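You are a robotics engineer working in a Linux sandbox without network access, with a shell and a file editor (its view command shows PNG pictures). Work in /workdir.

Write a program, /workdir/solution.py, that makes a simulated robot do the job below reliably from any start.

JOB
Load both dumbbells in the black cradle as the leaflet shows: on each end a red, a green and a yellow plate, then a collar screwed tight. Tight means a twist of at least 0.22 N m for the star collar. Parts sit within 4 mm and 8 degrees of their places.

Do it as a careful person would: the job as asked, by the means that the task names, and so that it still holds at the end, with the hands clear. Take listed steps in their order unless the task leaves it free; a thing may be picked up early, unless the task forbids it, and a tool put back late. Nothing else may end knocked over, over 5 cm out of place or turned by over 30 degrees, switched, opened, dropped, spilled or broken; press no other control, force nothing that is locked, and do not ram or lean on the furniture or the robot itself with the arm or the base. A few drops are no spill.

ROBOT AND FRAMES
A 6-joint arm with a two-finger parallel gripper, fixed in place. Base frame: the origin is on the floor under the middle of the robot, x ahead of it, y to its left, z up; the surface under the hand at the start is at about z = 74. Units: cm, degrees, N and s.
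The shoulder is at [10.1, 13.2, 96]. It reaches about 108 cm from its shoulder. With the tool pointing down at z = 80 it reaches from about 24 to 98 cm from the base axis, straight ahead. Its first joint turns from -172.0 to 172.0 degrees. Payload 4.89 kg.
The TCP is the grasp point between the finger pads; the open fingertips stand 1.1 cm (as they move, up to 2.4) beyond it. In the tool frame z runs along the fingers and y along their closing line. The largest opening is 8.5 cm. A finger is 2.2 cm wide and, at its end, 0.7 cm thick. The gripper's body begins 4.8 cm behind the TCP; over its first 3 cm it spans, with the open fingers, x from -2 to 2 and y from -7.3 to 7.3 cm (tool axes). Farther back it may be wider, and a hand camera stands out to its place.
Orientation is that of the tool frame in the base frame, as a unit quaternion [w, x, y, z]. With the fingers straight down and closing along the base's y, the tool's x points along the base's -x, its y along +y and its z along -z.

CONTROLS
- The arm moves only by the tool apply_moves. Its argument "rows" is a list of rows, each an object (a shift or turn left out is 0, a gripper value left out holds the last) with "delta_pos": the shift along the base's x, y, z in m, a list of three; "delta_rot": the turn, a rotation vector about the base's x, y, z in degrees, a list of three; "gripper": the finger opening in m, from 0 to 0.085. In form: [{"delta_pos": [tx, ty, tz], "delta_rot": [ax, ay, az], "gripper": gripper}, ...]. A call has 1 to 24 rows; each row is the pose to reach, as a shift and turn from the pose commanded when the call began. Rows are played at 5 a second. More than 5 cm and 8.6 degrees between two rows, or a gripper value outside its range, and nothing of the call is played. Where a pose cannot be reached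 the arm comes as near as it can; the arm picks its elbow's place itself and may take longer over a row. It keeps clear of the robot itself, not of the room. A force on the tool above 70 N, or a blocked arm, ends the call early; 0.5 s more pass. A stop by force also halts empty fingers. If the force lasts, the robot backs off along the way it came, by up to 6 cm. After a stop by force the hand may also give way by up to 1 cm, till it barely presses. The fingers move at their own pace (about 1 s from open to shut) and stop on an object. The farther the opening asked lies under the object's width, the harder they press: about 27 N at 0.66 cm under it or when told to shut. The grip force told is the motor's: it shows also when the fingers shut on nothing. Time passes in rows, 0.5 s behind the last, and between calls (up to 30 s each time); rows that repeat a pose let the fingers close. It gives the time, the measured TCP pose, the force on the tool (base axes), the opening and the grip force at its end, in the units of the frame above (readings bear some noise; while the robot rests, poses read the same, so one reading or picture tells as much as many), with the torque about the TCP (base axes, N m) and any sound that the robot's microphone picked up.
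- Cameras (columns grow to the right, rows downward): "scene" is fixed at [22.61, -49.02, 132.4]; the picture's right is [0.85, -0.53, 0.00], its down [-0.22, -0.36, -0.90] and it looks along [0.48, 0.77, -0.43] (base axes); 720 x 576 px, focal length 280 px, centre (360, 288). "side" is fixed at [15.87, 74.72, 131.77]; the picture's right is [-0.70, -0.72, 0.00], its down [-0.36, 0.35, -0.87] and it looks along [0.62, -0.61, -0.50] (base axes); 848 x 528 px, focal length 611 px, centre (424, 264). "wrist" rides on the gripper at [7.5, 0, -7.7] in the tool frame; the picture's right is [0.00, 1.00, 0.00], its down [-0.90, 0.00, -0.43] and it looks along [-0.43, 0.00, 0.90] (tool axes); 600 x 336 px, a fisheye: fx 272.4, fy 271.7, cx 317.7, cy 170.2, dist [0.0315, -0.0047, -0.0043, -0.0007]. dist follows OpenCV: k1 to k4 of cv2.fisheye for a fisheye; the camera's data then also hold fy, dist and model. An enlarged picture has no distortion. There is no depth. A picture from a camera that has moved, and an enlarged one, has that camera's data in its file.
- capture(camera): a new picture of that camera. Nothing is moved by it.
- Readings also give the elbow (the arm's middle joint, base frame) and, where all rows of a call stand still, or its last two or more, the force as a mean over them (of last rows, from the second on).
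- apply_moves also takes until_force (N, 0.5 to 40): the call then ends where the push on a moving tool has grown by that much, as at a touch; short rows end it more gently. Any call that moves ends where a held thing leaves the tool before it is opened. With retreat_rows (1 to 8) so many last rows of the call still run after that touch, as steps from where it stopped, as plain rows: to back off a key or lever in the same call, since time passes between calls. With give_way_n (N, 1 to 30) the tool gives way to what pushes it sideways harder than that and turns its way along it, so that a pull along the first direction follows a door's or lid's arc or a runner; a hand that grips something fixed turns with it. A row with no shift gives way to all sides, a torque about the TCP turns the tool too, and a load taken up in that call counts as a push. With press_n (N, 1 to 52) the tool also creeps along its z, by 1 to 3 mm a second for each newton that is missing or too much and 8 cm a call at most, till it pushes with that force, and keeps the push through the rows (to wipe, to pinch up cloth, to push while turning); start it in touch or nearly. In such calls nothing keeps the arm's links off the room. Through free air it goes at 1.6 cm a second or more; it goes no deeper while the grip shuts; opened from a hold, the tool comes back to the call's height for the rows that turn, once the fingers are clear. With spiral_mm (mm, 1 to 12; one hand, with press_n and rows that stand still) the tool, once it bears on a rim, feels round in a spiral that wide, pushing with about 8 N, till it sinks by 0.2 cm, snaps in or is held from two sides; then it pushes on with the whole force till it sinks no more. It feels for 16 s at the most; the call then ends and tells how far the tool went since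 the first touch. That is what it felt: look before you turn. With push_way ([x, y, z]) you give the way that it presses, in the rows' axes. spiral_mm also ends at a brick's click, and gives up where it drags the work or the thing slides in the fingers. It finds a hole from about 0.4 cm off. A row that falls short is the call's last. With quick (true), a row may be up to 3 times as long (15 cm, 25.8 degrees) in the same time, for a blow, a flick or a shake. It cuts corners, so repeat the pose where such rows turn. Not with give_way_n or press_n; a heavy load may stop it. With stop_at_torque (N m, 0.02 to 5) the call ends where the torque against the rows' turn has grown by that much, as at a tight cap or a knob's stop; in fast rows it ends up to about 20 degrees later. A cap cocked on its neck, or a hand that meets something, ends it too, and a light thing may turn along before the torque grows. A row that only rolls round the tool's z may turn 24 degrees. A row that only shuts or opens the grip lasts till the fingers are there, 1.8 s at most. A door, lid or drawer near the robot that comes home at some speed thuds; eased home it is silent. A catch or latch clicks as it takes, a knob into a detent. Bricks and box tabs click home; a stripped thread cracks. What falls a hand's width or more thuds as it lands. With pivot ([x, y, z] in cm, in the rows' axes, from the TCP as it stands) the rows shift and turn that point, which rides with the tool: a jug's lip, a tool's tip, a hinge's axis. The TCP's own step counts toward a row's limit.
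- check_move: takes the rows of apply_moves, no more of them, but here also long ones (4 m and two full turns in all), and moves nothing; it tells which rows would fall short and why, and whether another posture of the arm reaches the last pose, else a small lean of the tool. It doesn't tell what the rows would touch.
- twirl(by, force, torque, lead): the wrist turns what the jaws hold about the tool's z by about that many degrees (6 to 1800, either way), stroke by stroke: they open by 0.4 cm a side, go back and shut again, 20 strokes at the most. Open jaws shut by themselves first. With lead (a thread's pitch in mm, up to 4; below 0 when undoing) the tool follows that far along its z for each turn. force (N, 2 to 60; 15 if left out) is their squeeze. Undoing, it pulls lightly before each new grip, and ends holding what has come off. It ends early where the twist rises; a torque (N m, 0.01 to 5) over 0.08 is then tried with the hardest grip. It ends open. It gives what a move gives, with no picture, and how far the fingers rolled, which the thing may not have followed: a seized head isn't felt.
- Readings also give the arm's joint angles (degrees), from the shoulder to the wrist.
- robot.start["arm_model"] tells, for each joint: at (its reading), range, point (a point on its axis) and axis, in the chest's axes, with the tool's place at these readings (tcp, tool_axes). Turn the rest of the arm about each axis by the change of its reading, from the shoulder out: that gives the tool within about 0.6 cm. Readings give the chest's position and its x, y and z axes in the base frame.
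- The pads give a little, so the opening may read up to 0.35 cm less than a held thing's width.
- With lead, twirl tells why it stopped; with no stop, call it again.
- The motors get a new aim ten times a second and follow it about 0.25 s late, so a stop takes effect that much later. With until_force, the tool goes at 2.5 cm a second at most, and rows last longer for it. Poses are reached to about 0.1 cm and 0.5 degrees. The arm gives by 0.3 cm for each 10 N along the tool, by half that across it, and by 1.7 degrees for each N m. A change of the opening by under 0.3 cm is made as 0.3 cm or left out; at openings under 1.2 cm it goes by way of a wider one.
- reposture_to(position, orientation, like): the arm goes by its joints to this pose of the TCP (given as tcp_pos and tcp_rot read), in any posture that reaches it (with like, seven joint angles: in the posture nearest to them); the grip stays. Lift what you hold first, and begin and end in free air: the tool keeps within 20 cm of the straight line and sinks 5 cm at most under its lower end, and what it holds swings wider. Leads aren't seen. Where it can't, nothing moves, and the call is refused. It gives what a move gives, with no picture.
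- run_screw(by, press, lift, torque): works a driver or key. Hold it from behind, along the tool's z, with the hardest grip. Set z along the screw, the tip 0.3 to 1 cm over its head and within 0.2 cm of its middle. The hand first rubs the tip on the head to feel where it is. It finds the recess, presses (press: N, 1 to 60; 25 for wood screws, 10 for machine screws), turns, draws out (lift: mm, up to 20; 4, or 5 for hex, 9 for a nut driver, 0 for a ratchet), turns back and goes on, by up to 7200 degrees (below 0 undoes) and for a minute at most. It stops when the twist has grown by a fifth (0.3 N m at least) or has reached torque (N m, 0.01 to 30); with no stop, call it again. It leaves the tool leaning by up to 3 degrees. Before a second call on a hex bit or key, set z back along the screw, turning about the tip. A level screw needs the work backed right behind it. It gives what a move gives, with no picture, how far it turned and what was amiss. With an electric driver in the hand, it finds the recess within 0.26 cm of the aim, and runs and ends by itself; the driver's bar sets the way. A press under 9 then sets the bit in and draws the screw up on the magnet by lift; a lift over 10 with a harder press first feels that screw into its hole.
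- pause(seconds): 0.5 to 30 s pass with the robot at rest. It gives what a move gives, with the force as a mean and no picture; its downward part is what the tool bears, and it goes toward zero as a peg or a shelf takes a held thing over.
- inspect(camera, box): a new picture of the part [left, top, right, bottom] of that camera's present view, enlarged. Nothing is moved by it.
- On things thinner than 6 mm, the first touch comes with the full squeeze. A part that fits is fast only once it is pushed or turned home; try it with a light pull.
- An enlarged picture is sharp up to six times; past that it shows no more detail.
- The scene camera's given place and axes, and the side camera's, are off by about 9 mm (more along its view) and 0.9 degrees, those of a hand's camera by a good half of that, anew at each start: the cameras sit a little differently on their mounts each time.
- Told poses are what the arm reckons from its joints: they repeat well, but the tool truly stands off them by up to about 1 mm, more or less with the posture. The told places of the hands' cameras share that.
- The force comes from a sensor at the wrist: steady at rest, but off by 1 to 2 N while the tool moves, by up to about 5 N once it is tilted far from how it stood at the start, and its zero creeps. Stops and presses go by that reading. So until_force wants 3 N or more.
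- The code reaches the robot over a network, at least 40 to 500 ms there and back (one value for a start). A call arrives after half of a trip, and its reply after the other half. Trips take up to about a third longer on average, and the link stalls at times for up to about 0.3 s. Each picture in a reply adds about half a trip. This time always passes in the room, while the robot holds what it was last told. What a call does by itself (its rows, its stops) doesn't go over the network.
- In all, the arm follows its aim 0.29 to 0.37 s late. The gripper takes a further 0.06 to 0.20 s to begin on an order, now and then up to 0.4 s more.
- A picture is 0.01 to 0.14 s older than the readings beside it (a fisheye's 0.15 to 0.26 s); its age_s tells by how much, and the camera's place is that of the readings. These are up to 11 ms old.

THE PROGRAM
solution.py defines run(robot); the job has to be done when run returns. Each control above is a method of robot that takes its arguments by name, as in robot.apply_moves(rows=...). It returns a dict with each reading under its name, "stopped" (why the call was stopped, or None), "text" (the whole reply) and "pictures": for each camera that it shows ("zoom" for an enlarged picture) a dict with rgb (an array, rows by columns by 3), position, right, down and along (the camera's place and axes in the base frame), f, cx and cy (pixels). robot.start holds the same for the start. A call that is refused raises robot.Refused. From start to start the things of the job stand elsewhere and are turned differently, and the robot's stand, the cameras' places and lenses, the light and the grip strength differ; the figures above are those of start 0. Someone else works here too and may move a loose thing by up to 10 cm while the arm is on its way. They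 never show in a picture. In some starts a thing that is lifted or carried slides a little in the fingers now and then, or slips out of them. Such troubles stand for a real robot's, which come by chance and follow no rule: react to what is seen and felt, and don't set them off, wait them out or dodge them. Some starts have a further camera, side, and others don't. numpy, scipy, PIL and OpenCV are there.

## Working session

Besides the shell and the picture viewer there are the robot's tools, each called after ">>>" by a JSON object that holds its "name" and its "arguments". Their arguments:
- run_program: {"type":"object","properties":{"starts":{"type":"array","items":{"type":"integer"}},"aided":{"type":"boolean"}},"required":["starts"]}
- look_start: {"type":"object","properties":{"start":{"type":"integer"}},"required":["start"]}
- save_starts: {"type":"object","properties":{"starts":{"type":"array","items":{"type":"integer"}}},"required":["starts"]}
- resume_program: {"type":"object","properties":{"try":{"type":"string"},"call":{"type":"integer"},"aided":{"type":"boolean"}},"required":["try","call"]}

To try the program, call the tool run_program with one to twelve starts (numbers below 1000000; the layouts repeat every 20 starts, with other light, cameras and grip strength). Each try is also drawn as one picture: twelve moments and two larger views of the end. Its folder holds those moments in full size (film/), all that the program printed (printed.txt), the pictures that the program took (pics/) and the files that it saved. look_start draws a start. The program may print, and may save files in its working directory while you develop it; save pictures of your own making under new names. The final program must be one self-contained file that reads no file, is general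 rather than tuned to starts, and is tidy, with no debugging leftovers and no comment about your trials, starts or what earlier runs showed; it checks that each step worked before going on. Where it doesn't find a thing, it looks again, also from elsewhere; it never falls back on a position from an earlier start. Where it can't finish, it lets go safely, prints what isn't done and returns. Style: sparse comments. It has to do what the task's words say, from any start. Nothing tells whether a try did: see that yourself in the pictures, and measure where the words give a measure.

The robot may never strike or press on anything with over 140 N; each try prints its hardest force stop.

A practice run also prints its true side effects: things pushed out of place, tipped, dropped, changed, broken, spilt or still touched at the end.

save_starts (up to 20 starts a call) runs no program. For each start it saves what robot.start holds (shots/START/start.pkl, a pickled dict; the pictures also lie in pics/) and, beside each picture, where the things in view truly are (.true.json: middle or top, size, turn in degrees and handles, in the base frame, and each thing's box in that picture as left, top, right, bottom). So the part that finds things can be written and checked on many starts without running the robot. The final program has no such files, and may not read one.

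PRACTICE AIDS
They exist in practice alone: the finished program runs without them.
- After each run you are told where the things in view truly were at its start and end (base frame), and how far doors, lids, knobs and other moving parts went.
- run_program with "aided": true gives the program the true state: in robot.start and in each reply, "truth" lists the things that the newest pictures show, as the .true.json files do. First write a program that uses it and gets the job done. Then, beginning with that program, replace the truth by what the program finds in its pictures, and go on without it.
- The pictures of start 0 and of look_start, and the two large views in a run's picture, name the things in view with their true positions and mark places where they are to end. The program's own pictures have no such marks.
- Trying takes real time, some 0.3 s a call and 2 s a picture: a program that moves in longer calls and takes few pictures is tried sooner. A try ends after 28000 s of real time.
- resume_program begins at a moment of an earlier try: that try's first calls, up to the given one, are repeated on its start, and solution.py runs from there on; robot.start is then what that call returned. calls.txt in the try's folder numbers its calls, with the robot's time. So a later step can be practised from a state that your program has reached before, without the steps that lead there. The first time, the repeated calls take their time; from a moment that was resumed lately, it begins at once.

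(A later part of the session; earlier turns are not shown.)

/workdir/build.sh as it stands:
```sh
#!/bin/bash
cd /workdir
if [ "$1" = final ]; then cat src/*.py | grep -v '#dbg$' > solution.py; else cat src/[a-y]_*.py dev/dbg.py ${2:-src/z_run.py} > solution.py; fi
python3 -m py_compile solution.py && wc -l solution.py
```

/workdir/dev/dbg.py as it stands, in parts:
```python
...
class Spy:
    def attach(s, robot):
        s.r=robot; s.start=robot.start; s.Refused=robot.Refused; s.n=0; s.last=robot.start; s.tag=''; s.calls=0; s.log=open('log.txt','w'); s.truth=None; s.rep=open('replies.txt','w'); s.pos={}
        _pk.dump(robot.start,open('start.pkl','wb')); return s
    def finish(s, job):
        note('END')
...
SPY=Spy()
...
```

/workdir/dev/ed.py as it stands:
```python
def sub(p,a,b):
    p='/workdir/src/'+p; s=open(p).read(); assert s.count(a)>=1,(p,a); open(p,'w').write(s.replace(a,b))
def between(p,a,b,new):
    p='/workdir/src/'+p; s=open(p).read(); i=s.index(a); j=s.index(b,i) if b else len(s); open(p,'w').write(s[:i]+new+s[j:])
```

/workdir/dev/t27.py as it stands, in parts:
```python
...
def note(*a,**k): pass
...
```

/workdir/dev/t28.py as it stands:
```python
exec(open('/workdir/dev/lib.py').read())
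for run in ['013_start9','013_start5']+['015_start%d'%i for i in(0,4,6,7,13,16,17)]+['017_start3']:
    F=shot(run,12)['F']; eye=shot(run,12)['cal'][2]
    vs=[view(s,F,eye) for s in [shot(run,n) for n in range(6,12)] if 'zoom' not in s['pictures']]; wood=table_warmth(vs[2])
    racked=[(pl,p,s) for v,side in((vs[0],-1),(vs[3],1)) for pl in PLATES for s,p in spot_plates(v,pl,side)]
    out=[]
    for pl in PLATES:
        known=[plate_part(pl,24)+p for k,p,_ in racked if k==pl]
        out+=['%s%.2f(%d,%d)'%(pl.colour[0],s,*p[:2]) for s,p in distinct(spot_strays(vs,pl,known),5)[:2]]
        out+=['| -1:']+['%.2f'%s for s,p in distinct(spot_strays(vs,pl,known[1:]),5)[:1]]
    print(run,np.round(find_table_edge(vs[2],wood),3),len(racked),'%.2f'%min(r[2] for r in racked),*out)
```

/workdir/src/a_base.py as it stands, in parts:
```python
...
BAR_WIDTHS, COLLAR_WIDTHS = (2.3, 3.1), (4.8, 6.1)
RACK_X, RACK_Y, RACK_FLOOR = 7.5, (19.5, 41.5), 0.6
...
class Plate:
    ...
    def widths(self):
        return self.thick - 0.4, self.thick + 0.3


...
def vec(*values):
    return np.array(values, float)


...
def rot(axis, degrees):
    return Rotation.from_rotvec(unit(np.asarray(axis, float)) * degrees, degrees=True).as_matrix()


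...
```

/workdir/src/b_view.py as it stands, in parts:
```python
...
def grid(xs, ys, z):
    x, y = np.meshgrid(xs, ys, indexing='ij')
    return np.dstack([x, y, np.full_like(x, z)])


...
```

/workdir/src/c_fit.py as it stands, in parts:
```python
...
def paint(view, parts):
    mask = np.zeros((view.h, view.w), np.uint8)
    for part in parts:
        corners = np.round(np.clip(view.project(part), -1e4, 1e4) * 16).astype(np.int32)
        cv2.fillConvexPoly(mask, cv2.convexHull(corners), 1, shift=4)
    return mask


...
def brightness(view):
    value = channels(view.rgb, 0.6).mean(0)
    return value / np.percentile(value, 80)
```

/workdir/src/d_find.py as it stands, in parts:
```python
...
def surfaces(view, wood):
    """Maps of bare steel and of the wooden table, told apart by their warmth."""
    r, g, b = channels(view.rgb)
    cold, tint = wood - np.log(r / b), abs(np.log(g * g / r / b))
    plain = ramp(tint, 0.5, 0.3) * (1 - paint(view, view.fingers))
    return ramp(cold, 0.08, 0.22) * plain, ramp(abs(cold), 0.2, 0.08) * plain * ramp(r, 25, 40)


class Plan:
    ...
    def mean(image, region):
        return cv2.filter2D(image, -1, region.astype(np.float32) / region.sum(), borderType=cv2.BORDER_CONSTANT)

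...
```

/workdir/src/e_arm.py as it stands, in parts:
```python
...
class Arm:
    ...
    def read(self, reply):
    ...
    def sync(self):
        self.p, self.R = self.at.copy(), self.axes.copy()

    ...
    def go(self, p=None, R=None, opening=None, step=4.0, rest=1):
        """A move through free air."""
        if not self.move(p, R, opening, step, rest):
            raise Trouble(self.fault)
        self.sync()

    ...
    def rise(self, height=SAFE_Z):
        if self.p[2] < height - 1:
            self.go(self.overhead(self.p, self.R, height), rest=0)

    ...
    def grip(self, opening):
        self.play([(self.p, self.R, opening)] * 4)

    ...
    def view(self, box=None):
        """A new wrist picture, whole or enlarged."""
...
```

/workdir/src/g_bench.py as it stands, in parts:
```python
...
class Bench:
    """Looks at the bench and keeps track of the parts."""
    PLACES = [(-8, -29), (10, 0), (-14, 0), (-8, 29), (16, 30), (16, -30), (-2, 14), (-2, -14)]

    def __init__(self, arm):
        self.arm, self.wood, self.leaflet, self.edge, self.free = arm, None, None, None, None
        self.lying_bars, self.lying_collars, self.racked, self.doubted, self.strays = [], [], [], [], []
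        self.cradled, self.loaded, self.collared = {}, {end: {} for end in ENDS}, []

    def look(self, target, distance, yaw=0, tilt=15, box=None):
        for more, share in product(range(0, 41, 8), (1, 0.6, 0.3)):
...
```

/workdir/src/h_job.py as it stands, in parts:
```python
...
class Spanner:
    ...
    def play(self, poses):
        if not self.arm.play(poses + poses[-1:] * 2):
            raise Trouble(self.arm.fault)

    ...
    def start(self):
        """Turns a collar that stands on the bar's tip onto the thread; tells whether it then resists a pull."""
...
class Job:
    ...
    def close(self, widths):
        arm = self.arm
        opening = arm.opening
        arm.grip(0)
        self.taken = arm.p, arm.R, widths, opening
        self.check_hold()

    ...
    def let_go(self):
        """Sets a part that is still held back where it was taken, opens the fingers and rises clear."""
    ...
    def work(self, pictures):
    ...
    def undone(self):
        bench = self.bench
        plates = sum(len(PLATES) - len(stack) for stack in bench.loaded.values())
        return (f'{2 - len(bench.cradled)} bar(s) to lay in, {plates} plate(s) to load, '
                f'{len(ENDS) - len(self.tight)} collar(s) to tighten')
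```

View /workdir/pics/m.png

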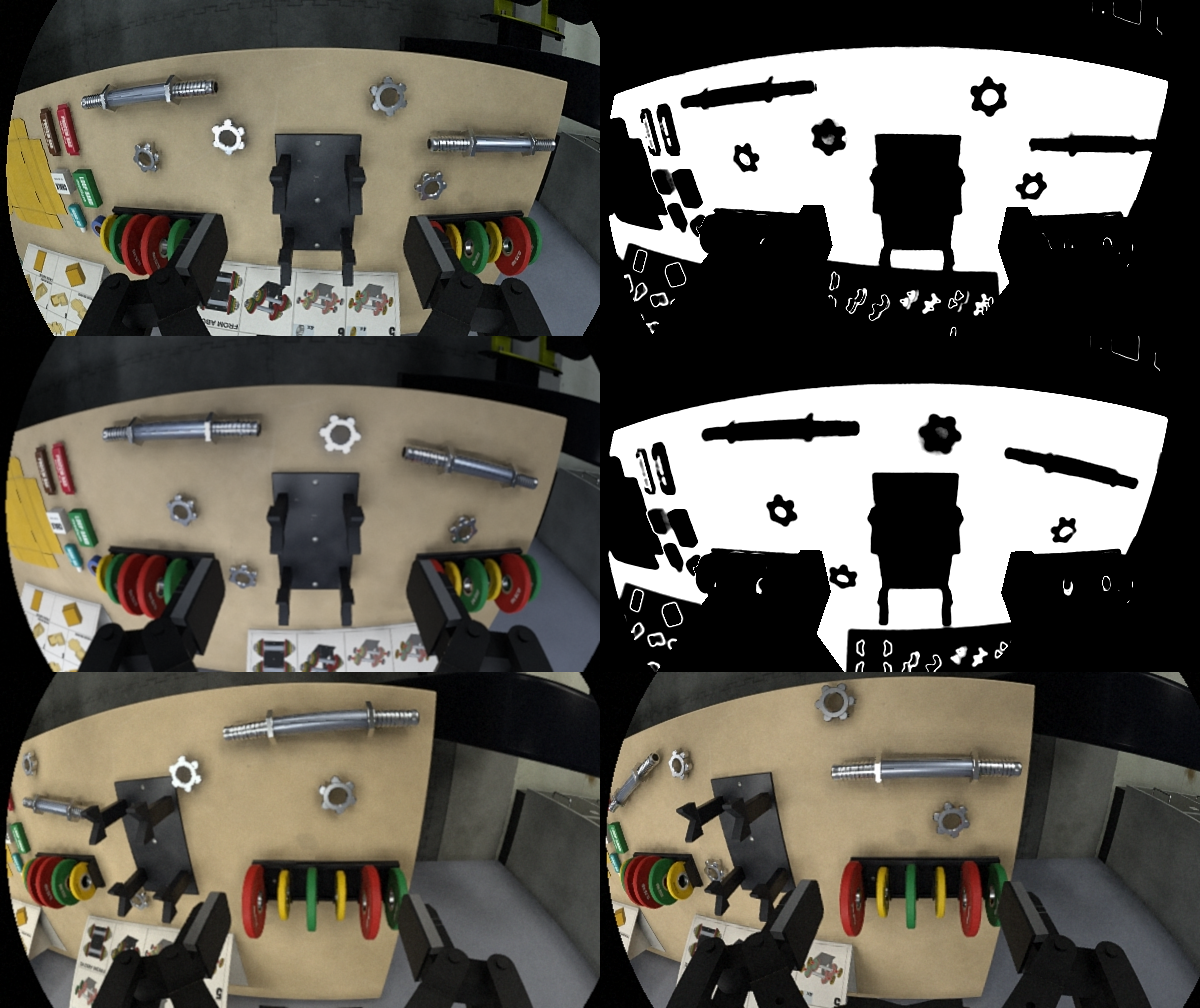

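```bash
cd /workdir; cat > /tmp/e.py <<'E'
exec(open('/workdir/dev/ed.py').read())
between('d_find.py',"    image = np.minimum(brightness(view), 0.8) * cv2","    slope, x, *_","""    table = ndimage.uniform_filter1d(view.read(surfaces(view, wood)[1], grid(xs, ys, 0)), 21, 0)
    edge = xs[(table > 0.5).argmax(0)] + 0.15
""")
between('d_find.py',"    seen = view.read(image, rim + ys[:, None, None] * Y).mean(1)\n    for y in ys:","    scores = np.array","""    free, rims = 1 - paint(view, view.fingers), rim + ys[:, None, None] * Y
    seen = view.read(image * free, rims).sum(1) / np.maximum(view.read(free, rims).sum(1), 5)
    for y in ys:
        mask = paint(view, [body + (RACK_X, y, RACK_FLOOR + plate.radius)])
        border = cv2.dilate(mask, np.ones((7, 7), np.uint8)) - mask
        scores.append(cv2.mean(image, mask * free)[0] - cv2.mean(image, border * free)[0])
""")
E
python3 /tmp/e.py; python3 dev/t28.py
```

```text
013_start9 [-24.05   0.  ] 12 0.56 | -1: 0.61 | -1: 0.86 | -1: 0.77
013_start5 [-24.   0.] 12 0.53 r0.35(21,-8) | -1: 0.61 | -1: 0.87 | -1: 0.76
015_start0 [-24.15   0.  ] 11 0.60 | -1: 0.62 g0.58(5,43) g0.48(10,49) | -1: 0.87 | -1: 0.77
015_start4 [-24.05   0.  ] 12 0.57 r0.26(25,-1) | -1: 0.61 | -1: 0.86 | -1: 0.78
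015_start6 [-24.05   0.  ] 12 0.59 | -1: 0.61 | -1: 0.86 | -1: 0.78
015_start7 [-24.15   0.  ] 12 0.53 | -1: 0.61 | -1: 0.84 | -1: 0.78
015_start13 [-24.03   0.  ] 12 0.61 | -1: 0.61 | -1: 0.82 | -1: 0.78
015_start16 [-24.05   0.  ] 12 0.53 r0.25(25,5) | -1: 0.61 | -1: 0.86 | -1: 0.77
015_start17 [-24.05   0.  ] 12 0.55 | -1: 0.60 | -1: 0.87 | -1: 0.75
017_start3 [-24.05   0.  ] 11 0.61 | -1: 0.60 g0.56(4,43) g0.48(10,49) | -1: 0.82 | -1: 0.77
```

```bash
cd /workdir; cat > /tmp/e.py <<'E'
exec(open('/workdir/dev/ed.py').read())
sub('g_bench.py',"PLACES = [(-8, -29), (10, 0), (-14, 0), (-8, 29), (16, 30), (16, -30), (-2, 14), (-2, -14)]","PLACES = [(-3, -30), (10, 0), (-14, 0), (-3, 30), (-16, 30), (-16, -30), (16, -30), (0, -14), (0, 14), (16, 30)]")
between('d_find.py',"    free, rims = 1 - paint","    scores = np.array","""    seen = view.read(image, rim + ys[:, None, None] * Y).mean(1)
    for y in ys:
        mask = paint(view, [body + (RACK_X, y, RACK_FLOOR + plate.radius)])
        border = cv2.dilate(mask, np.ones((7, 7), np.uint8)) - mask
        scores.append(cv2.mean(image, mask)[0] - cv2.mean(image, border)[0])
""")
E
python3 /tmp/e.py; cat > dev/ex11.py <<'E'
def chaos(job, rng, kinds, chance):
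    arm=job.arm; play=arm.play; close=job.close; st={'fuse':None}
    def close2(widths):
        close(widths)
        kind='plate' if widths[1]<2 else 'bar' if widths==BAR_WIDTHS else 'collar' if widths==COLLAR_WIDTHS else 'wall'
        st['fuse']=None
        if kind in kinds and rng.random()<chance and not st.get('last'):
            st['fuse']=rng.integers(4,24 if kind=='plate' else 45); st['aside']=rng.random()<0.4
        st['last']=st['fuse'] is not None or (st.get('last') and kind=='wall')
    def play2(poses,**o):
        if job.taken is None or o: st['fuse']=None
        if st['fuse'] is not None:
            if st['fuse']<len(poses):
                k=st['fuse']; st['fuse']=None
                if st['aside']:
                    play(poses); arm.rise(24); arm.go(vec(rng.uniform(-12,-6),np.sign(arm.p[1])*rng.uniform(20,33),arm.p[2])); arm.go(arm.p-(arm.p[2]-12)*Z,rot(X,rng.choice([-20,20]))@arm.R); arm.grip(arm.opening+1.5)
                else:
                    play(poses[:k]+[(p,R,arm.opening+1) for p,R,_ in poses[k:k+3]])
                arm.read(arm.robot.pause(seconds=2)); arm.grip(0); note('CHAOS drop',arm.p,st['aside']); arm.fault='dropped on purpose'; arm.sync(); return False
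            st['fuse']-=len(poses)
        return play(poses,**o)
    arm.play=play2; job.close=close2
def run(robot):
    robot = SPY.attach(robot)
    job = Job(robot)
    seed=int(np.asarray(robot.start['pictures']['wrist']['rgb']).sum())
    chaos(job,np.random.default_rng(seed),CHAOS[0],CHAOS[1])
    if CHAOS[2]:
        def stop(end): raise KeyboardInterrupt
        job.mount_collar=stop
    try:
        job.work(list(robot.start['pictures'].values()))
    except Trouble as trouble:
        job.let_go()
        print(f'Not done: {job.undone()}; {trouble}.')
    except KeyboardInterrupt: print('plates done')
    else:
        print('Both dumbbells are loaded and their collars are tight.')
    SPY.finish(job)
CHAOS=(('plate',),0.4,True)
E
./build.sh
```

```text
1887 solution.py
```

>>> {"name": "run_program", "arguments": {"starts": [4,5,6,7,9,13,17], "aided": true}}

```text
start 4: the program ran to its end; ended at 2035 s after 942 calls; force stops 0; side effects: none; picture: runs/018_start4/film.png
truly, at the start (base frame, cm): dumbbell bar middle [63.3, 30.7, 76.1], turned 173.0 degrees; large red plate middle [86.5, 44.1, 80.3], turned 0.0 degrees; medium green plate middle [86.5, 48.5, 79.6], turned 0.0 degrees; small yellow plate middle [86.5, 39.7, 78.6], turned 0.0 degrees; large red plate middle [86.5, 26.5, 80.3], turned 0.0 degrees; medium green plate middle [86.5, 35.3, 79.6], turned 0.0 degrees; small yellow plate middle [86.5, 30.9, 78.6], turned 0.0 degrees; dumbbell bar middle [64.7, -20.4, 76.1], turned 87.0 degrees; large red plate middle [86.5, -21.3, 80.3], turned 0.0 degrees; medium green plate middle [86.5, -16.9, 79.6], turned 0.0 degrees; small yellow plate middle [86.5, -12.5, 78.6], turned 0.0 degrees; large red plate middle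 [86.5, -25.7, 80.3], turned 0.0 degrees; medium green plate middle [86.5, -30.1, 79.6], turned 0.0 degrees; small yellow plate middle [86.5, -34.5, 78.6], turned 0.0 degrees; star collar middle [62.1, 1.2, 74.9], turned 178.0 degrees; star collar middle [74.4, 24.9, 74.9], turned 175.0 degrees
truly, at the end (base frame, cm): dumbbell bar middle [72.0, 6.8, 84.5], turned 0.0 degrees; large red plate middle [72.0, 14.3, 84.5], turned 0.0 degrees; medium green plate middle [72.0, 15.7, 84.5], turned 0.0 degrees; small yellow plate middle [72.0, 16.9, 84.5], turned 0.0 degrees; large red plate middle [85.9, 14.3, 84.5], turned 180.0 degrees; medium green plate middle [85.9, 15.6, 84.5], turned 180.0 degrees; small yellow plate middle [85.9, 16.8, 84.5], turned 180.0 degrees; dumbbell bar middle [86.0, 6.8, 84.5], turned -180.0 degrees; large red plate middle [85.9, -0.7, 84.4], turned -180.0 degrees; medium green plate middle [85.9, -2.1, 84.4], turned -180.0 degrees; small yellow plate middle [85.9, -3.3, 84.4], turned 180.0 degrees; large red plate middle [71.9, -0.7, 84.5], turned 0.0 degrees; medium green plate middle [71.9, -2.0, 84.5], turned 0.0 degrees; small yellow plate middle [71.9, -3.2, 84.5], turned 0.0 degrees; star collar middle [72.0, -4.7, 84.5], turned 0.0 degrees; star collar middle [72.0, 18.3, 84.5], turned 180.0 degrees
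Both dumbbells are loaded and their collars are tight.

start 5: the program ran to its end; ended at 2118 s after 853 calls; force stops 0; side effects: none; picture: runs/018_start5/film.png
truly, at the start (base frame, cm): dumbbell bar middle [62.5, 31.8, 76.1], turned -176.0 degrees; large red plate middle [81.5, 39.1, 80.3], turned 0.0 degrees; medium green plate middle [81.5, 43.5, 79.6], turned 0.0 degrees; small yellow plate middle [81.5, 34.7, 78.6], turned 0.0 degrees; large red plate middle [81.5, 21.5, 80.3], turned 0.0 degrees; medium green plate middle [81.5, 30.3, 79.6], turned 0.0 degrees; small yellow plate middle [81.5, 25.9, 78.6], turned 0.0 degrees; dumbbell bar middle [54.9, -25.4, 76.1], turned 92.0 degrees; large red plate middle [81.5, -26.3, 80.3], turned 0.0 degrees; medium green plate middle [81.5, -21.9, 79.6], turned 0.0 degrees; small yellow plate middle [81.5, -17.5, 78.6], turned 0.0 degrees; large red plate middle [81.5, -30.7, 80.3], turned 0.0 degrees; medium green plate middle [81.5, -35.1, 79.6], turned 0.0 degrees; small yellow plate middle [81.5, -39.5, 78.6], turned 0.0 degrees; star collar middle [62.7, -11.4, 74.9], turned 175.0 degrees; star collar middle [71.0, 20.9, 74.9], turned -86.0 degrees
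truly, at the end (base frame, cm): dumbbell bar middle [81.0, 1.8, 84.5], turned 180.0 degrees; large red plate middle [67.0, 9.3, 84.4], turned 0.0 degrees; medium green plate middle [67.0, 10.7, 84.4], turned 0.0 degrees; small yellow plate middle [67.0, 11.9, 84.4], turned 0.0 degrees; large red plate middle [80.9, 9.3, 84.4], turned 180.0 degrees; medium green plate middle [80.9, 10.7, 84.4], turned 180.0 degrees; small yellow plate middle [80.9, 11.9, 84.4], turned 180.0 degrees; dumbbell bar middle [67.0, 1.8, 84.5], turned 0.0 degrees; large red plate middle [80.9, -5.7, 84.5], turned 180.0 degrees; medium green plate middle [80.9, -7.0, 84.4], turned -180.0 degrees; small yellow plate middle [80.9, -8.2, 84.4], turned -180.0 degrees; large red plate middle [67.0, -5.7, 84.4], turned 0.0 degrees; medium green plate middle [67.0, -7.0, 84.4], turned 0.0 degrees; small yellow plate middle [67.0, -8.2, 84.4], turned 0.0 degrees; star collar middle [67.0, -9.6, 84.5], turned 0.0 degrees; star collar middle [81.0, 13.3, 84.5], turned 180.0 degrees
Both dumbbells are loaded and their collars are tight.

start 6: the program ran to its end; ended at 2403 s after 1065 calls; force stops 0; side effects: none; picture: runs/018_start6/film.png
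truly, at the start (base frame, cm): dumbbell bar middle [70.0, 31.8, 76.1], turned 176.0 degrees; large red plate middle [91.5, 39.1, 80.3], turned 0.0 degrees; medium green plate middle [91.5, 43.5, 79.6], turned 0.0 degrees; small yellow plate middle [91.5, 34.7, 78.6], turned 0.0 degrees; large red plate middle [91.5, 21.5, 80.3], turned 0.0 degrees; medium green plate middle [91.5, 30.3, 79.6], turned 0.0 degrees; small yellow plate middle [91.5, 25.9, 78.6], turned 0.0 degrees; dumbbell bar middle [70.4, -23.9, 76.1], turned 92.0 degrees; large red plate middle [91.5, -26.3, 80.3], turned 0.0 degrees; medium green plate middle [91.5, -21.9, 79.6], turned 0.0 degrees; small yellow plate middle [91.5, -17.5, 78.6], turned 0.0 degrees; large red plate middle [91.5, -30.7, 80.3], turned 0.0 degrees; medium green plate middle [91.5, -35.1, 79.6], turned 0.0 degrees; small yellow plate middle [91.5, -39.5, 78.6], turned 0.0 degrees; star collar middle [97.4, -9.9, 74.9], turned 130.0 degrees; star collar middle [95.7, 13.4, 74.9], turned 56.0 degrees
truly, at the end (base frame, cm): dumbbell bar middle [77.0, 2.2, 84.5], turned 180.0 degrees; large red plate middle [77.0, 9.7, 84.5], turned 180.0 degrees; medium green plate middle [77.0, 11.1, 84.5], turned 180.0 degrees; small yellow plate middle [77.0, 12.3, 84.5], turned 180.0 degrees; large red plate middle [90.9, 9.3, 84.5], turned 180.0 degrees; medium green plate middle [90.9, 10.7, 84.5], turned 180.0 degrees; small yellow plate middle [90.9, 11.9, 84.5], turned 180.0 degrees; dumbbell bar middle [91.0, 1.8, 84.5], turned 180.0 degrees; large red plate middle [90.9, -5.7, 84.5], turned 180.0 degrees; medium green plate middle [90.9, -7.0, 84.5], turned 180.0 degrees; small yellow plate middle [90.9, -8.2, 84.5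], turned 180.0 degrees; large red plate middle [77.0, -5.3, 84.5], turned -180.0 degrees; medium green plate middle [77.0, -6.6, 84.5], turned -180.0 degrees; small yellow plate middle [77.0, -7.8, 84.5], turned -180.0 degrees; star collar middle [91.0, -9.6, 84.5], turned 0.0 degrees; star collar middle [77.0, -9.3, 84.5], turned -180.0 degrees
Both dumbbells are loaded and their collars are tight.

start 7: the program ran to its end; ended at 2538 s after 1235 calls; force stops 0; side effects: none; picture: runs/018_start7/film.png
truly, at the start (base frame, cm): dumbbell bar middle [65.6, 14.2, 76.1], turned 159.0 degrees; large red plate middle [86.5, 29.1, 80.3], turned 0.0 degrees; medium green plate middle [86.5, 33.5, 79.6], turned 0.0 degrees; small yellow plate middle [86.5, 24.7, 78.6], turned 0.0 degrees; large red plate middle [86.5, 11.5, 80.3], turned 0.0 degrees; medium green plate middle [86.5, 20.3, 79.6], turned 0.0 degrees; small yellow plate middle [86.5, 15.9, 78.6], turned 0.0 degrees; dumbbell bar middle [65.2, -35.7, 76.1], turned 88.0 degrees; large red plate middle [86.5, -36.3, 80.3], turned 0.0 degrees; medium green plate middle [86.5, -31.9, 79.6], turned 0.0 degrees; small yellow plate middle [86.5, -27.5, 78.6], turned 0.0 degrees; large red plate middle [86.5, -40.7, 80.3], turned 0.0 degrees; medium green plate middle [86.5, -45.1, 79.6], turned 0.0 degrees; small yellow plate middle [86.5, -49.5, 78.6], turned 0.0 degrees; star collar middle [59.4, -12.2, 74.9], turned -30.0 degrees; star collar middle [84.3, 4.9, 74.9], turned 163.0 degrees
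truly, at the end (base frame, cm): dumbbell bar middle [72.0, -8.0, 84.5], turned 0.0 degrees; large red plate middle [72.0, -0.5, 84.4], turned 0.0 degrees; medium green plate middle [72.0, 0.9, 84.4], turned 0.0 degrees; small yellow plate middle [72.0, 2.1, 84.4], turned 0.0 degrees; large red plate middle [86.0, -0.7, 84.4], turned 180.0 degrees; medium green plate middle [86.0, 0.7, 84.4], turned 180.0 degrees; small yellow plate middle [86.0, 1.9, 84.4], turned 180.0 degrees; dumbbell bar middle [86.0, -8.2, 84.5], turned 180.0 degrees; large red plate middle [86.0, -15.7, 84.4], turned 180.0 degrees; medium green plate middle [86.0, -17.0, 84.4], turned 180.0 degrees; small yellow plate middle [86.0, -18.2, 84.4], turned -180.0 degrees; large red plate middle [72.0, -15.5, 84.4], turned 0.0 degrees; medium green plate middle [72.0, -16.8, 84.4], turned 0.0 degrees; small yellow plate middle [72.0, -18.0, 84.4], turned 0.0 degrees; star collar middle [72.0, -19.5, 84.5], turned 0.0 degrees; star collar middle [72.0, 3.5, 84.5], turned 0.0 degrees
Both dumbbells are loaded and their collars are tight.

start 9: the program ran to its end; ended at 2766 s after 1215 calls; force stops 0; side effects: none; picture: runs/018_start9/film.png
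truly, at the start (base frame, cm): dumbbell bar middle [67.1, 33.1, 76.1], turned 176.0 degrees; large red plate middle [91.5, 44.1, 80.3], turned 0.0 degrees; medium green plate middle [91.5, 48.5, 79.6], turned 0.0 degrees; small yellow plate middle [91.5, 39.7, 78.6], turned 0.0 degrees; large red plate middle [91.5, 26.5, 80.3], turned 0.0 degrees; medium green plate middle [91.5, 35.3, 79.6], turned 0.0 degrees; small yellow plate middle [91.5, 30.9, 78.6], turned 0.0 degrees; dumbbell bar middle [74.3, -16.3, 76.1], turned 72.0 degrees; large red plate middle [91.5, -21.3, 80.3], turned 0.0 degrees; medium green plate middle [91.5, -16.9, 79.6], turned 0.0 degrees; small yellow plate middle [91.5, -12.5, 78.6], turned 0.0 degrees; large red plate middle [91.5, -25.7, 80.3], turned 0.0 degrees; medium green plate middle [91.5, -30.1, 79.6], turned 0.0 degrees; small yellow plate middle [91.5, -34.5, 78.6], turned 0.0 degrees; star collar middle [102.3, -3.9, 74.9], turned -83.0 degrees; star collar middle [82.9, 18.3, 74.9], turned -177.0 degrees
truly, at the end (base frame, cm): dumbbell bar middle [77.0, 6.8, 84.5], turned 0.0 degrees; large red plate middle [77.0, 14.3, 84.4], turned 0.0 degrees; medium green plate middle [77.0, 15.7, 84.4], turned 0.0 degrees; small yellow plate middle [77.0, 16.9, 84.4], turned 0.0 degrees; large red plate middle [91.0, 14.7, 84.5], turned 0.0 degrees; medium green plate middle [91.0, 16.1, 84.5], turned 0.0 degrees; small yellow plate middle [91.0, 17.3, 84.5], turned 0.0 degrees; dumbbell bar middle [91.0, 7.2, 84.5], turned -180.0 degrees; large red plate middle [91.0, -0.3, 84.5], turned 0.0 degrees; medium green plate middle [91.0, -1.6, 84.5], turned 0.0 degrees; small yellow plate middle [91.0, -2.8, 84.6], turned 0.0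 degrees; large red plate middle [77.0, -0.7, 84.4], turned 0.0 degrees; medium green plate middle [76.9, -2.0, 84.4], turned 0.0 degrees; small yellow plate middle [76.9, -3.2, 84.4], turned 0.0 degrees; star collar middle [91.0, 18.7, 84.5], turned 180.0 degrees; star collar middle [77.0, -4.7, 84.5], turned -180.0 degrees
Both dumbbells are loaded and their collars are tight.

start 13: the program ran to its end; ended at 2122 s after 799 calls; force stops 0; side effects: none; picture: runs/018_start13/film.png
truly, at the start (base frame, cm): dumbbell bar middle [60.2, 19.5, 76.1], turned -168.0 degrees; large red plate middle [81.5, 29.1, 80.3], turned 0.0 degrees; medium green plate middle [81.5, 33.5, 79.6], turned 0.0 degrees; small yellow plate middle [81.5, 24.7, 78.6], turned 0.0 degrees; large red plate middle [81.5, 11.5, 80.3], turned 0.0 degrees; medium green plate middle [81.5, 20.3, 79.6], turned 0.0 degrees; small yellow plate middle [81.5, 15.9, 78.6], turned 0.0 degrees; dumbbell bar middle [59.1, -37.8, 76.1], turned 96.0 degrees; large red plate middle [81.5, -36.3, 80.3], turned 0.0 degrees; medium green plate middle [81.5, -31.9, 79.6], turned 0.0 degrees; small yellow plate middle [81.5, -27.5, 78.6], turned 0.0 degrees; large red plate middle [81.5, -40.7, 80.3], turned 0.0 degrees; medium green plate middle [81.5, -45.1, 79.6], turned 0.0 degrees; small yellow plate middle [81.5, -49.5, 78.6], turned 0.0 degrees; star collar middle [56.7, -16.2, 74.9], turned 74.0 degrees; star collar middle [56.5, -1.2, 74.9], turned 136.0 degrees
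truly, at the end (base frame, cm): dumbbell bar middle [81.0, -8.1, 84.5], turned -180.0 degrees; large red plate middle [66.9, -0.5, 84.5], turned 180.0 degrees; medium green plate middle [66.9, 0.8, 84.5], turned 180.0 degrees; small yellow plate middle [66.9, 2.0, 84.5], turned 180.0 degrees; large red plate middle [80.9, -0.6, 84.5], turned -180.0 degrees; medium green plate middle [80.9, 0.8, 84.5], turned -180.0 degrees; small yellow plate middle [80.9, 2.0, 84.5], turned 180.0 degrees; dumbbell bar middle [67.0, -8.0, 84.5], turned 180.0 degrees; large red plate middle [81.0, -15.6, 84.6], turned -180.0 degrees; medium green plate middle [81.0, -16.9, 84.6], turned -180.0 degrees; small yellow plate middle [81.0, -18.1, 84.6], turned -180.0 degrees; large red plate middle [66.9, -15.5, 84.5], turned -180.0 degrees; medium green plate middle [66.9, -16.9, 84.5], turned -180.0 degrees; small yellow plate middle [66.9, -18.1, 84.5], turned -180.0 degrees; star collar middle [67.0, -19.5, 84.5], turned -180.0 degrees; star collar middle [67.0, 3.5, 84.5], turned 0.0 degrees
Both dumbbells are loaded and their collars are tight.

start 17: the program ran to its end; ended at 2317 s after 1160 calls; force stops 0; side effects: none; picture: runs/018_start17/film.png
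truly, at the start (base frame, cm): dumbbell bar middle [55.6, 27.3, 76.1], turned 173.0 degrees; large red plate middle [76.5, 39.1, 80.3], turned 0.0 degrees; medium green plate middle [76.5, 43.5, 79.6], turned 0.0 degrees; small yellow plate middle [76.5, 34.7, 78.6], turned 0.0 degrees; large red plate middle [76.5, 21.5, 80.3], turned 0.0 degrees; medium green plate middle [76.5, 30.3, 79.6], turned 0.0 degrees; small yellow plate middle [76.5, 25.9, 78.6], turned 0.0 degrees; dumbbell bar middle [50.1, -18.5, 76.1], turned 90.0 degrees; large red plate middle [76.5, -26.3, 80.3], turned 0.0 degrees; medium green plate middle [76.5, -21.9, 79.6], turned 0.0 degrees; small yellow plate middle [76.5, -17.5, 78.6], turned 0.0 degrees; large red plate middle [76.5, -30.7, 80.3], turned 0.0 degrees; medium green plate middle [76.5, -35.1, 79.6], turned 0.0 degrees; small yellow plate middle [76.5, -39.5, 78.6], turned 0.0 degrees; star collar middle [77.1, -11.1, 74.9], turned -12.0 degrees; star collar middle [51.6, 5.3, 74.9], turned 23.0 degrees
truly, at the end (base frame, cm): dumbbell bar middle [62.0, 2.1, 84.5], turned 0.0 degrees; large red plate middle [62.0, 9.6, 84.4], turned 0.0 degrees; medium green plate middle [62.0, 10.9, 84.4], turned 0.0 degrees; small yellow plate middle [62.0, 12.1, 84.4], turned 0.0 degrees; large red plate middle [76.0, 9.3, 84.5], turned 180.0 degrees; medium green plate middle [75.9, 10.7, 84.5], turned 180.0 degrees; small yellow plate middle [76.0, 11.9, 84.5], turned 180.0 degrees; dumbbell bar middle [76.0, 1.8, 84.5], turned 180.0 degrees; large red plate middle [76.0, -5.7, 84.6], turned -180.0 degrees; medium green plate middle [76.0, -7.0, 84.6], turned -180.0 degrees; small yellow plate middle [76.0, -8.2, 84.6], turned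 -180.0 degrees; large red plate middle [62.0, -5.4, 84.4], turned 0.0 degrees; medium green plate middle [62.0, -6.8, 84.4], turned 0.0 degrees; small yellow plate middle [62.0, -8.0, 84.4], turned 0.0 degrees; star collar middle [76.0, -9.7, 84.5], turned -180.0 degrees; star collar middle [62.0, 13.6, 84.5], turned 0.0 degrees
Both dumbbells are loaded and their collars are tight.
```

```bash
cd /workdir; for r in runs/018_*; do echo "== $r"; grep "TROUBLE\|!!\|examined\|pinch\|wall\|drag \|started\|wrench\|collar gap\|centre \|nudge" $r/log.txt | cut -c1-150 | awk '{$1="";print}' | sed 's/ T bench.*//' ; done | cut -c1-140 | awk '/started/{printf "   start pull %s;", $NF; next} /wrench/{sub(/.*wrench/,"");printf " W%s;",$0;next} /collar gap/{print " gap",$NF;next} /nudge/{printf " n%s",$3;next} {print}'
```

```text
== runs/018_start13
   start pull 9.27; W 11.28 [0.11 0.10 0.01 0.10 0.40 0.36 0.26 0.32] 5.15; W 11.28 [0.31 0.35 0.32] 5.15; gap -0.10
   start pull 9.34; W 11.30 [0.03 0.02 0.11 0.44 0.27 0.48 0.28 0.41] 5.15; gap -0.11
   start pull 8.01; W 11.80 [0.22 0.23 0.27 0.31 0.20 0.32 0.29 0.30] 5.15; gap 0.06
   start pull 8.26; W 11.78 [0.26 0.47 0.25 0.41 0.34 0.43] 5.15; gap 0.08
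 2111.0 centre 7.00 -0.09 0.11
 2118.6 centre -7.00 -0.00 0.05
== runs/018_start17
 261.4 !! stopped in row 2: the held thing left the tool; the commanded pose is now the measured one | sound: None
 261.4 TROUBLE stopped in row 2: the held thing left the tool; the commanded pose is now the measured one
 294.5 examined red [6.47 16.54 5.95] [0.01 1.00 -0.01] 0.82
 294.5 pinch [6.54 16.58 11.08] (-0.25 [-0.01 -0.35 -0.00]) [1.82 0.00 4.80] True
 883.8 !! stopped in row 9: the held thing left the tool; the commanded pose is now the measured one | sound: None
 883.8 TROUBLE stopped in row 9: the held thing left the tool; the commanded pose is now the measured one
 917.4 examined yellow [-3.33 27.04 0.60] [-0.01 0.00 1.00] 0.99
 917.4 wall [-3.36 29.45 2.61] (0.00 [-0.00 -0.01 0.00]) [0.00 -2.40 2.02] [-22.95 -30.00 0.55] (0.00 [-0.00 0.00 0.00])
 933.7 wall grip 3.29 [-0.44 -0.43 0.35]
 967.7 examined yellow [-23.12 -30.43 0.65] [-0.01 0.01 1.00] 0.87
 967.7 pinch [-27.65 -31.68 0.60] (-73.94 [1.58 -0.01 -0.00]) [0.00 0.00 4.70] True
   start pull 10.35; W 11.36 [0.41 0.32 0.37] 5.14; gap -0.02
   start pull 9.92; W 11.58 [0.17 0.34 0.20 0.39 0.31 0.39] 5.14; gap -0.01
   start pull 6.36; W 11.82 [-0.00 -0.10 0.16 0.10 0.25 0.28 0.18 0.31] 5.21; W 11.82 [0.23 0.15 0.19 0.41 0.33 0.19 0.25 0.28] 5.11; W 11.82 [0.27 0.36 0.21 0.20 0.37 0.40 0.28 0.52] 5.14; W 11.82 [0.14 0.36 0.32 0.29] 5.14; gap -0.04
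   start pull 7.48; W 11.52 [0.04 0.02 -0.01 0.13 0.06 0.04 0.08 -0.05] 5.14; W 11.52 [-0.10 0.01 0.06 0.10 0.07 0.02 -0.07 0.09] 5.21; W 11.52 [0.33 0.19 0.48 0.31 0.44] 5.21; gap -0.01
 2282.6 centre 7.00 -0.19 0.24
 n12.61 n12.59 n12.59 n12.58 n12.56 n12.54 n12.53 n12.52 n12.52 n12.51 2314.6 centre -7.00 0.09 -0.09
== runs/018_start4
   start pull 8.00; W 11.28 [0.42 0.25 0.33 0.33 0.15 0.32 0.12] 5.71; W 11.28 [-0.15 0.12 0.25 0.18 0.18 0.33 0.25] 5.13; W 11.28 [0.36 0.20 0.33 0.25 0.33 0.25 0.20] 5.57; W 11.28 [0.40 0.17 0.40 0.22 0.41 0.29 0.26] 5.77; W 11.28 [0.26 -0.18 0.04 0.26 0.33 0.31 0.26] 5.19; W 11.28 [0.42 0.29 0.41] 5.57; gap 0.07
   start pull 8.77; W 11.25 [0.29 0.17 0.32 0.23 0.31 0.29 0.25 0.29] 5.13; W 11.25 [0.22 0.21 0.23 0.22 0.26 0.29 0.30 0.20] 5.16; W 11.25 [0.22 0.36 0.34 0.26 0.32 0.29 0.29] 5.16; gap 0.08
   start pull 7.86; W 11.82 [0.04 0.03 0.04 0.27 0.15 0.32 0.19 0.26] 5.13; W 11.82 [0.27 0.45 0.35 0.34] 5.16; gap -0.08
   start pull 8.67; W 11.87 [0.20 0.18 0.26 0.21 0.17 0.32 0.29 0.36] 5.13; gap -0.08
 1968.5 centre 7.00 -0.24 0.29
 n12.56 n12.55 n12.53 n12.53 n12.52 n12.51 n12.51 n12.50 n12.50 n12.49 2002.5 centre -7.00 -0.20 0.17
 n12.53 n12.52 n12.51 n12.51 n12.50 n12.48 n12.47 n12.47 n12.47 n12.45== runs/018_start5
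   start pull 7.84; W 11.28 [0.37 0.30 0.32] 5.15; gap -0.03
   start pull 8.91; W 11.33 [0.08 -0.03 0.06 0.03 0.10 0.08 0.14 0.09] 5.15; W 11.33 [-0.02 0.07 0.06 0.26 0.42 0.27 0.44 0.25] 5.15; W 11.33 [0.40 0.32 0.42] 5.15; gap -0.03
   start pull 7.51; W 11.82 [0.03 0.03 0.12 0.08 0.07 0.14 0.07 -0.04] 5.15; W 11.82 [-0.02 -0.00 0.06 0.41 0.25 0.33 0.22 0.40] 5.15; W 11.82 [0.23 0.41 0.24 0.49 0.31 0.38] 5.15; gap -0.02
   start pull 8.36; W 11.78 [0.07 -0.04 0.05 0.04 0.05 0.06 0.10 0.05] 5.11; W 11.78 [0.05 0.06 0.02 0.37 0.22 0.44 0.31 0.41] 5.15; gap -0.01
 2038.4 centre 7.00 -0.20 0.22
 n12.58 n12.58 n12.57 n12.56 n12.55 n12.54 n12.53 n12.52 n12.51 n12.50 2078.3 centre -7.00 -0.18 0.19
 n12.56 n12.55 n12.54 n12.53 n12.53 n12.53 n12.51 n12.50 n12.49 n12.48== runs/018_start6
   start pull 7.31; W 11.29 [0.39 0.05 0.11 0.28 0.32 0.25] 5.12; W 11.29 [0.36 0.40 0.33] 5.70; gap 0.05
   start pull 8.61; W 11.62 [0.25 0.33 0.35 0.30] 5.15; gap 0.03
   start pull 7.40; W 11.83 [0.01 0.10 0.12 0.25 0.24 0.30 0.27 0.37] 5.15; W 11.83 [0.21 0.26 0.18 0.27 0.29 0.38 0.27 0.34] 5.18; W 11.83 [0.35 0.36 0.25 0.38 0.30 0.30] 5.15; gap -0.07
   start pull 8.31; W 11.52 [0.11 -0.04 0.32 0.29 0.23 0.43 0.25 0.31] 5.15; W 11.52 [0.26 0.27 0.32 0.37 0.27 0.29 0.31 0.25] 5.15; W 11.52 [0.18 0.32 0.17 0.30 0.26 0.32 0.23 0.34] 5.12; W 11.52 [0.18 0.39 0.24 0.39 0.21 0.34 0.29 0.38] 5.09; gap -0.04
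 2325.8 centre 7.00 -0.16 0.16
 n12.52 n12.51 n12.50 n12.50 n12.49 n12.48 n12.48 n12.46 n12.45 n12.45 2366.2 centre -7.00 0.29 -0.28
 n12.70 n12.70 n12.69 n12.68 n12.68 n12.66 n12.66 n12.65 n12.63 n12.62== runs/018_start7
 51.0 TROUBLE a part lies where the hand has no room
 124.0 TROUBLE a part lies where the hand has no room
 156.7 TROUBLE a part lies where the hand has no room
 190.1 drag [5.31 13.03 0.90] [-9.66 2.59 0.00] (-165.00 [0.00 0.70 -0.00]) 0.20
 502.2 !! stopped in row 6: the held thing left the tool; the commanded pose is now the measured one | sound: None
 502.2 TROUBLE stopped in row 6: the held thing left the tool; the commanded pose is now the measured one
 696.1 !! stopped in row 6: the held thing left the tool; the commanded pose is now the measured one | sound: None
 696.1 TROUBLE stopped in row 6: the held thing left the tool; the commanded pose is now the measured one
   start pull 7.41; W 11.29 [-0.04 0.07 0.05 0.09 0.12 0.01 0.01 0.00] 5.11; W 11.29 [0.09 0.01 0.01 0.08 0.39 0.29 0.38] 5.15; gap -0.04
   start pull 9.84; W 11.55 [0.44 0.42 0.38] 5.11; gap -0.05
   start pull 8.10; W 11.73 [0.03 0.09 0.11 0.45 0.34 0.38] 5.11; gap 0.01
   start pull 8.33; W 11.56 [0.04 0.15 0.07 0.48 0.24 0.44 0.32 0.45] 5.15; gap -0.05
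 2498.9 centre 7.00 -0.22 0.23
 n12.65 n12.64 n12.63 n12.62 n12.62 n12.62 n12.61 n12.60 n12.59 n12.58 2535.2 centre -7.00 0.04 0.02
== runs/018_start9
 839.6 TROUBLE the bore was not found by feel
   start pull 8.45; W 11.74 [0.14 0.04 0.11 0.17 0.09] 5.11; W 11.74 [0.05 0.44 0.34 0.28] 5.69; gap -0.10
   start pull 8.05; W 11.28 [0.30 0.16 0.45 0.42 0.44] 5.16; gap -0.07
   start pull 8.74; W 11.36 [0.31 0.20 0.23 0.30 0.23 0.21 0.25 0.39] 5.21; W 11.36 [0.24 0.20 0.34 0.26 0.40 0.33 0.24 0.29] 5.16; W 11.36 [0.33 0.20 0.30 0.30 0.22 0.33 0.29 0.26] 5.21; W 11.36 [0.17 0.27 0.28 0.21 0.23 0.22 0.29 0.25] 5.21; W 11.36 [0.17 0.27 0.28 0.19 0.22 0.24 0.34 0.43] 5.16; W 11.36 [0.23 0.38 0.41 0.26 0.34 0.24 0.36 0.18] 5.21; W 11.36 [0.23 0.31 0.27 0.33 0.25 0.27 0.22 0.19] 5.21; W 11.36 [0.16 0.19 0.19 0.25 0.28 0.31 0.29] 5.16; gap 0.08
   start pull 9.63; W 11.84 [0.08 0.08 0.37 0.21 0.31 0.30 0.43] 5.16; gap 0.06
 2687.9 centre 7.00 0.31 -0.30
 n12.60 n12.60 n12.58 n12.57 n12.56 n12.55 n12.54 n12.52 n12.51 n12.49 2730.0 centre -7.00 -0.21 0.26
 n12.70 n12.69 n12.69 n12.68 n12.67 n12.65 n12.65 n12.64 n12.63 n12.62
```

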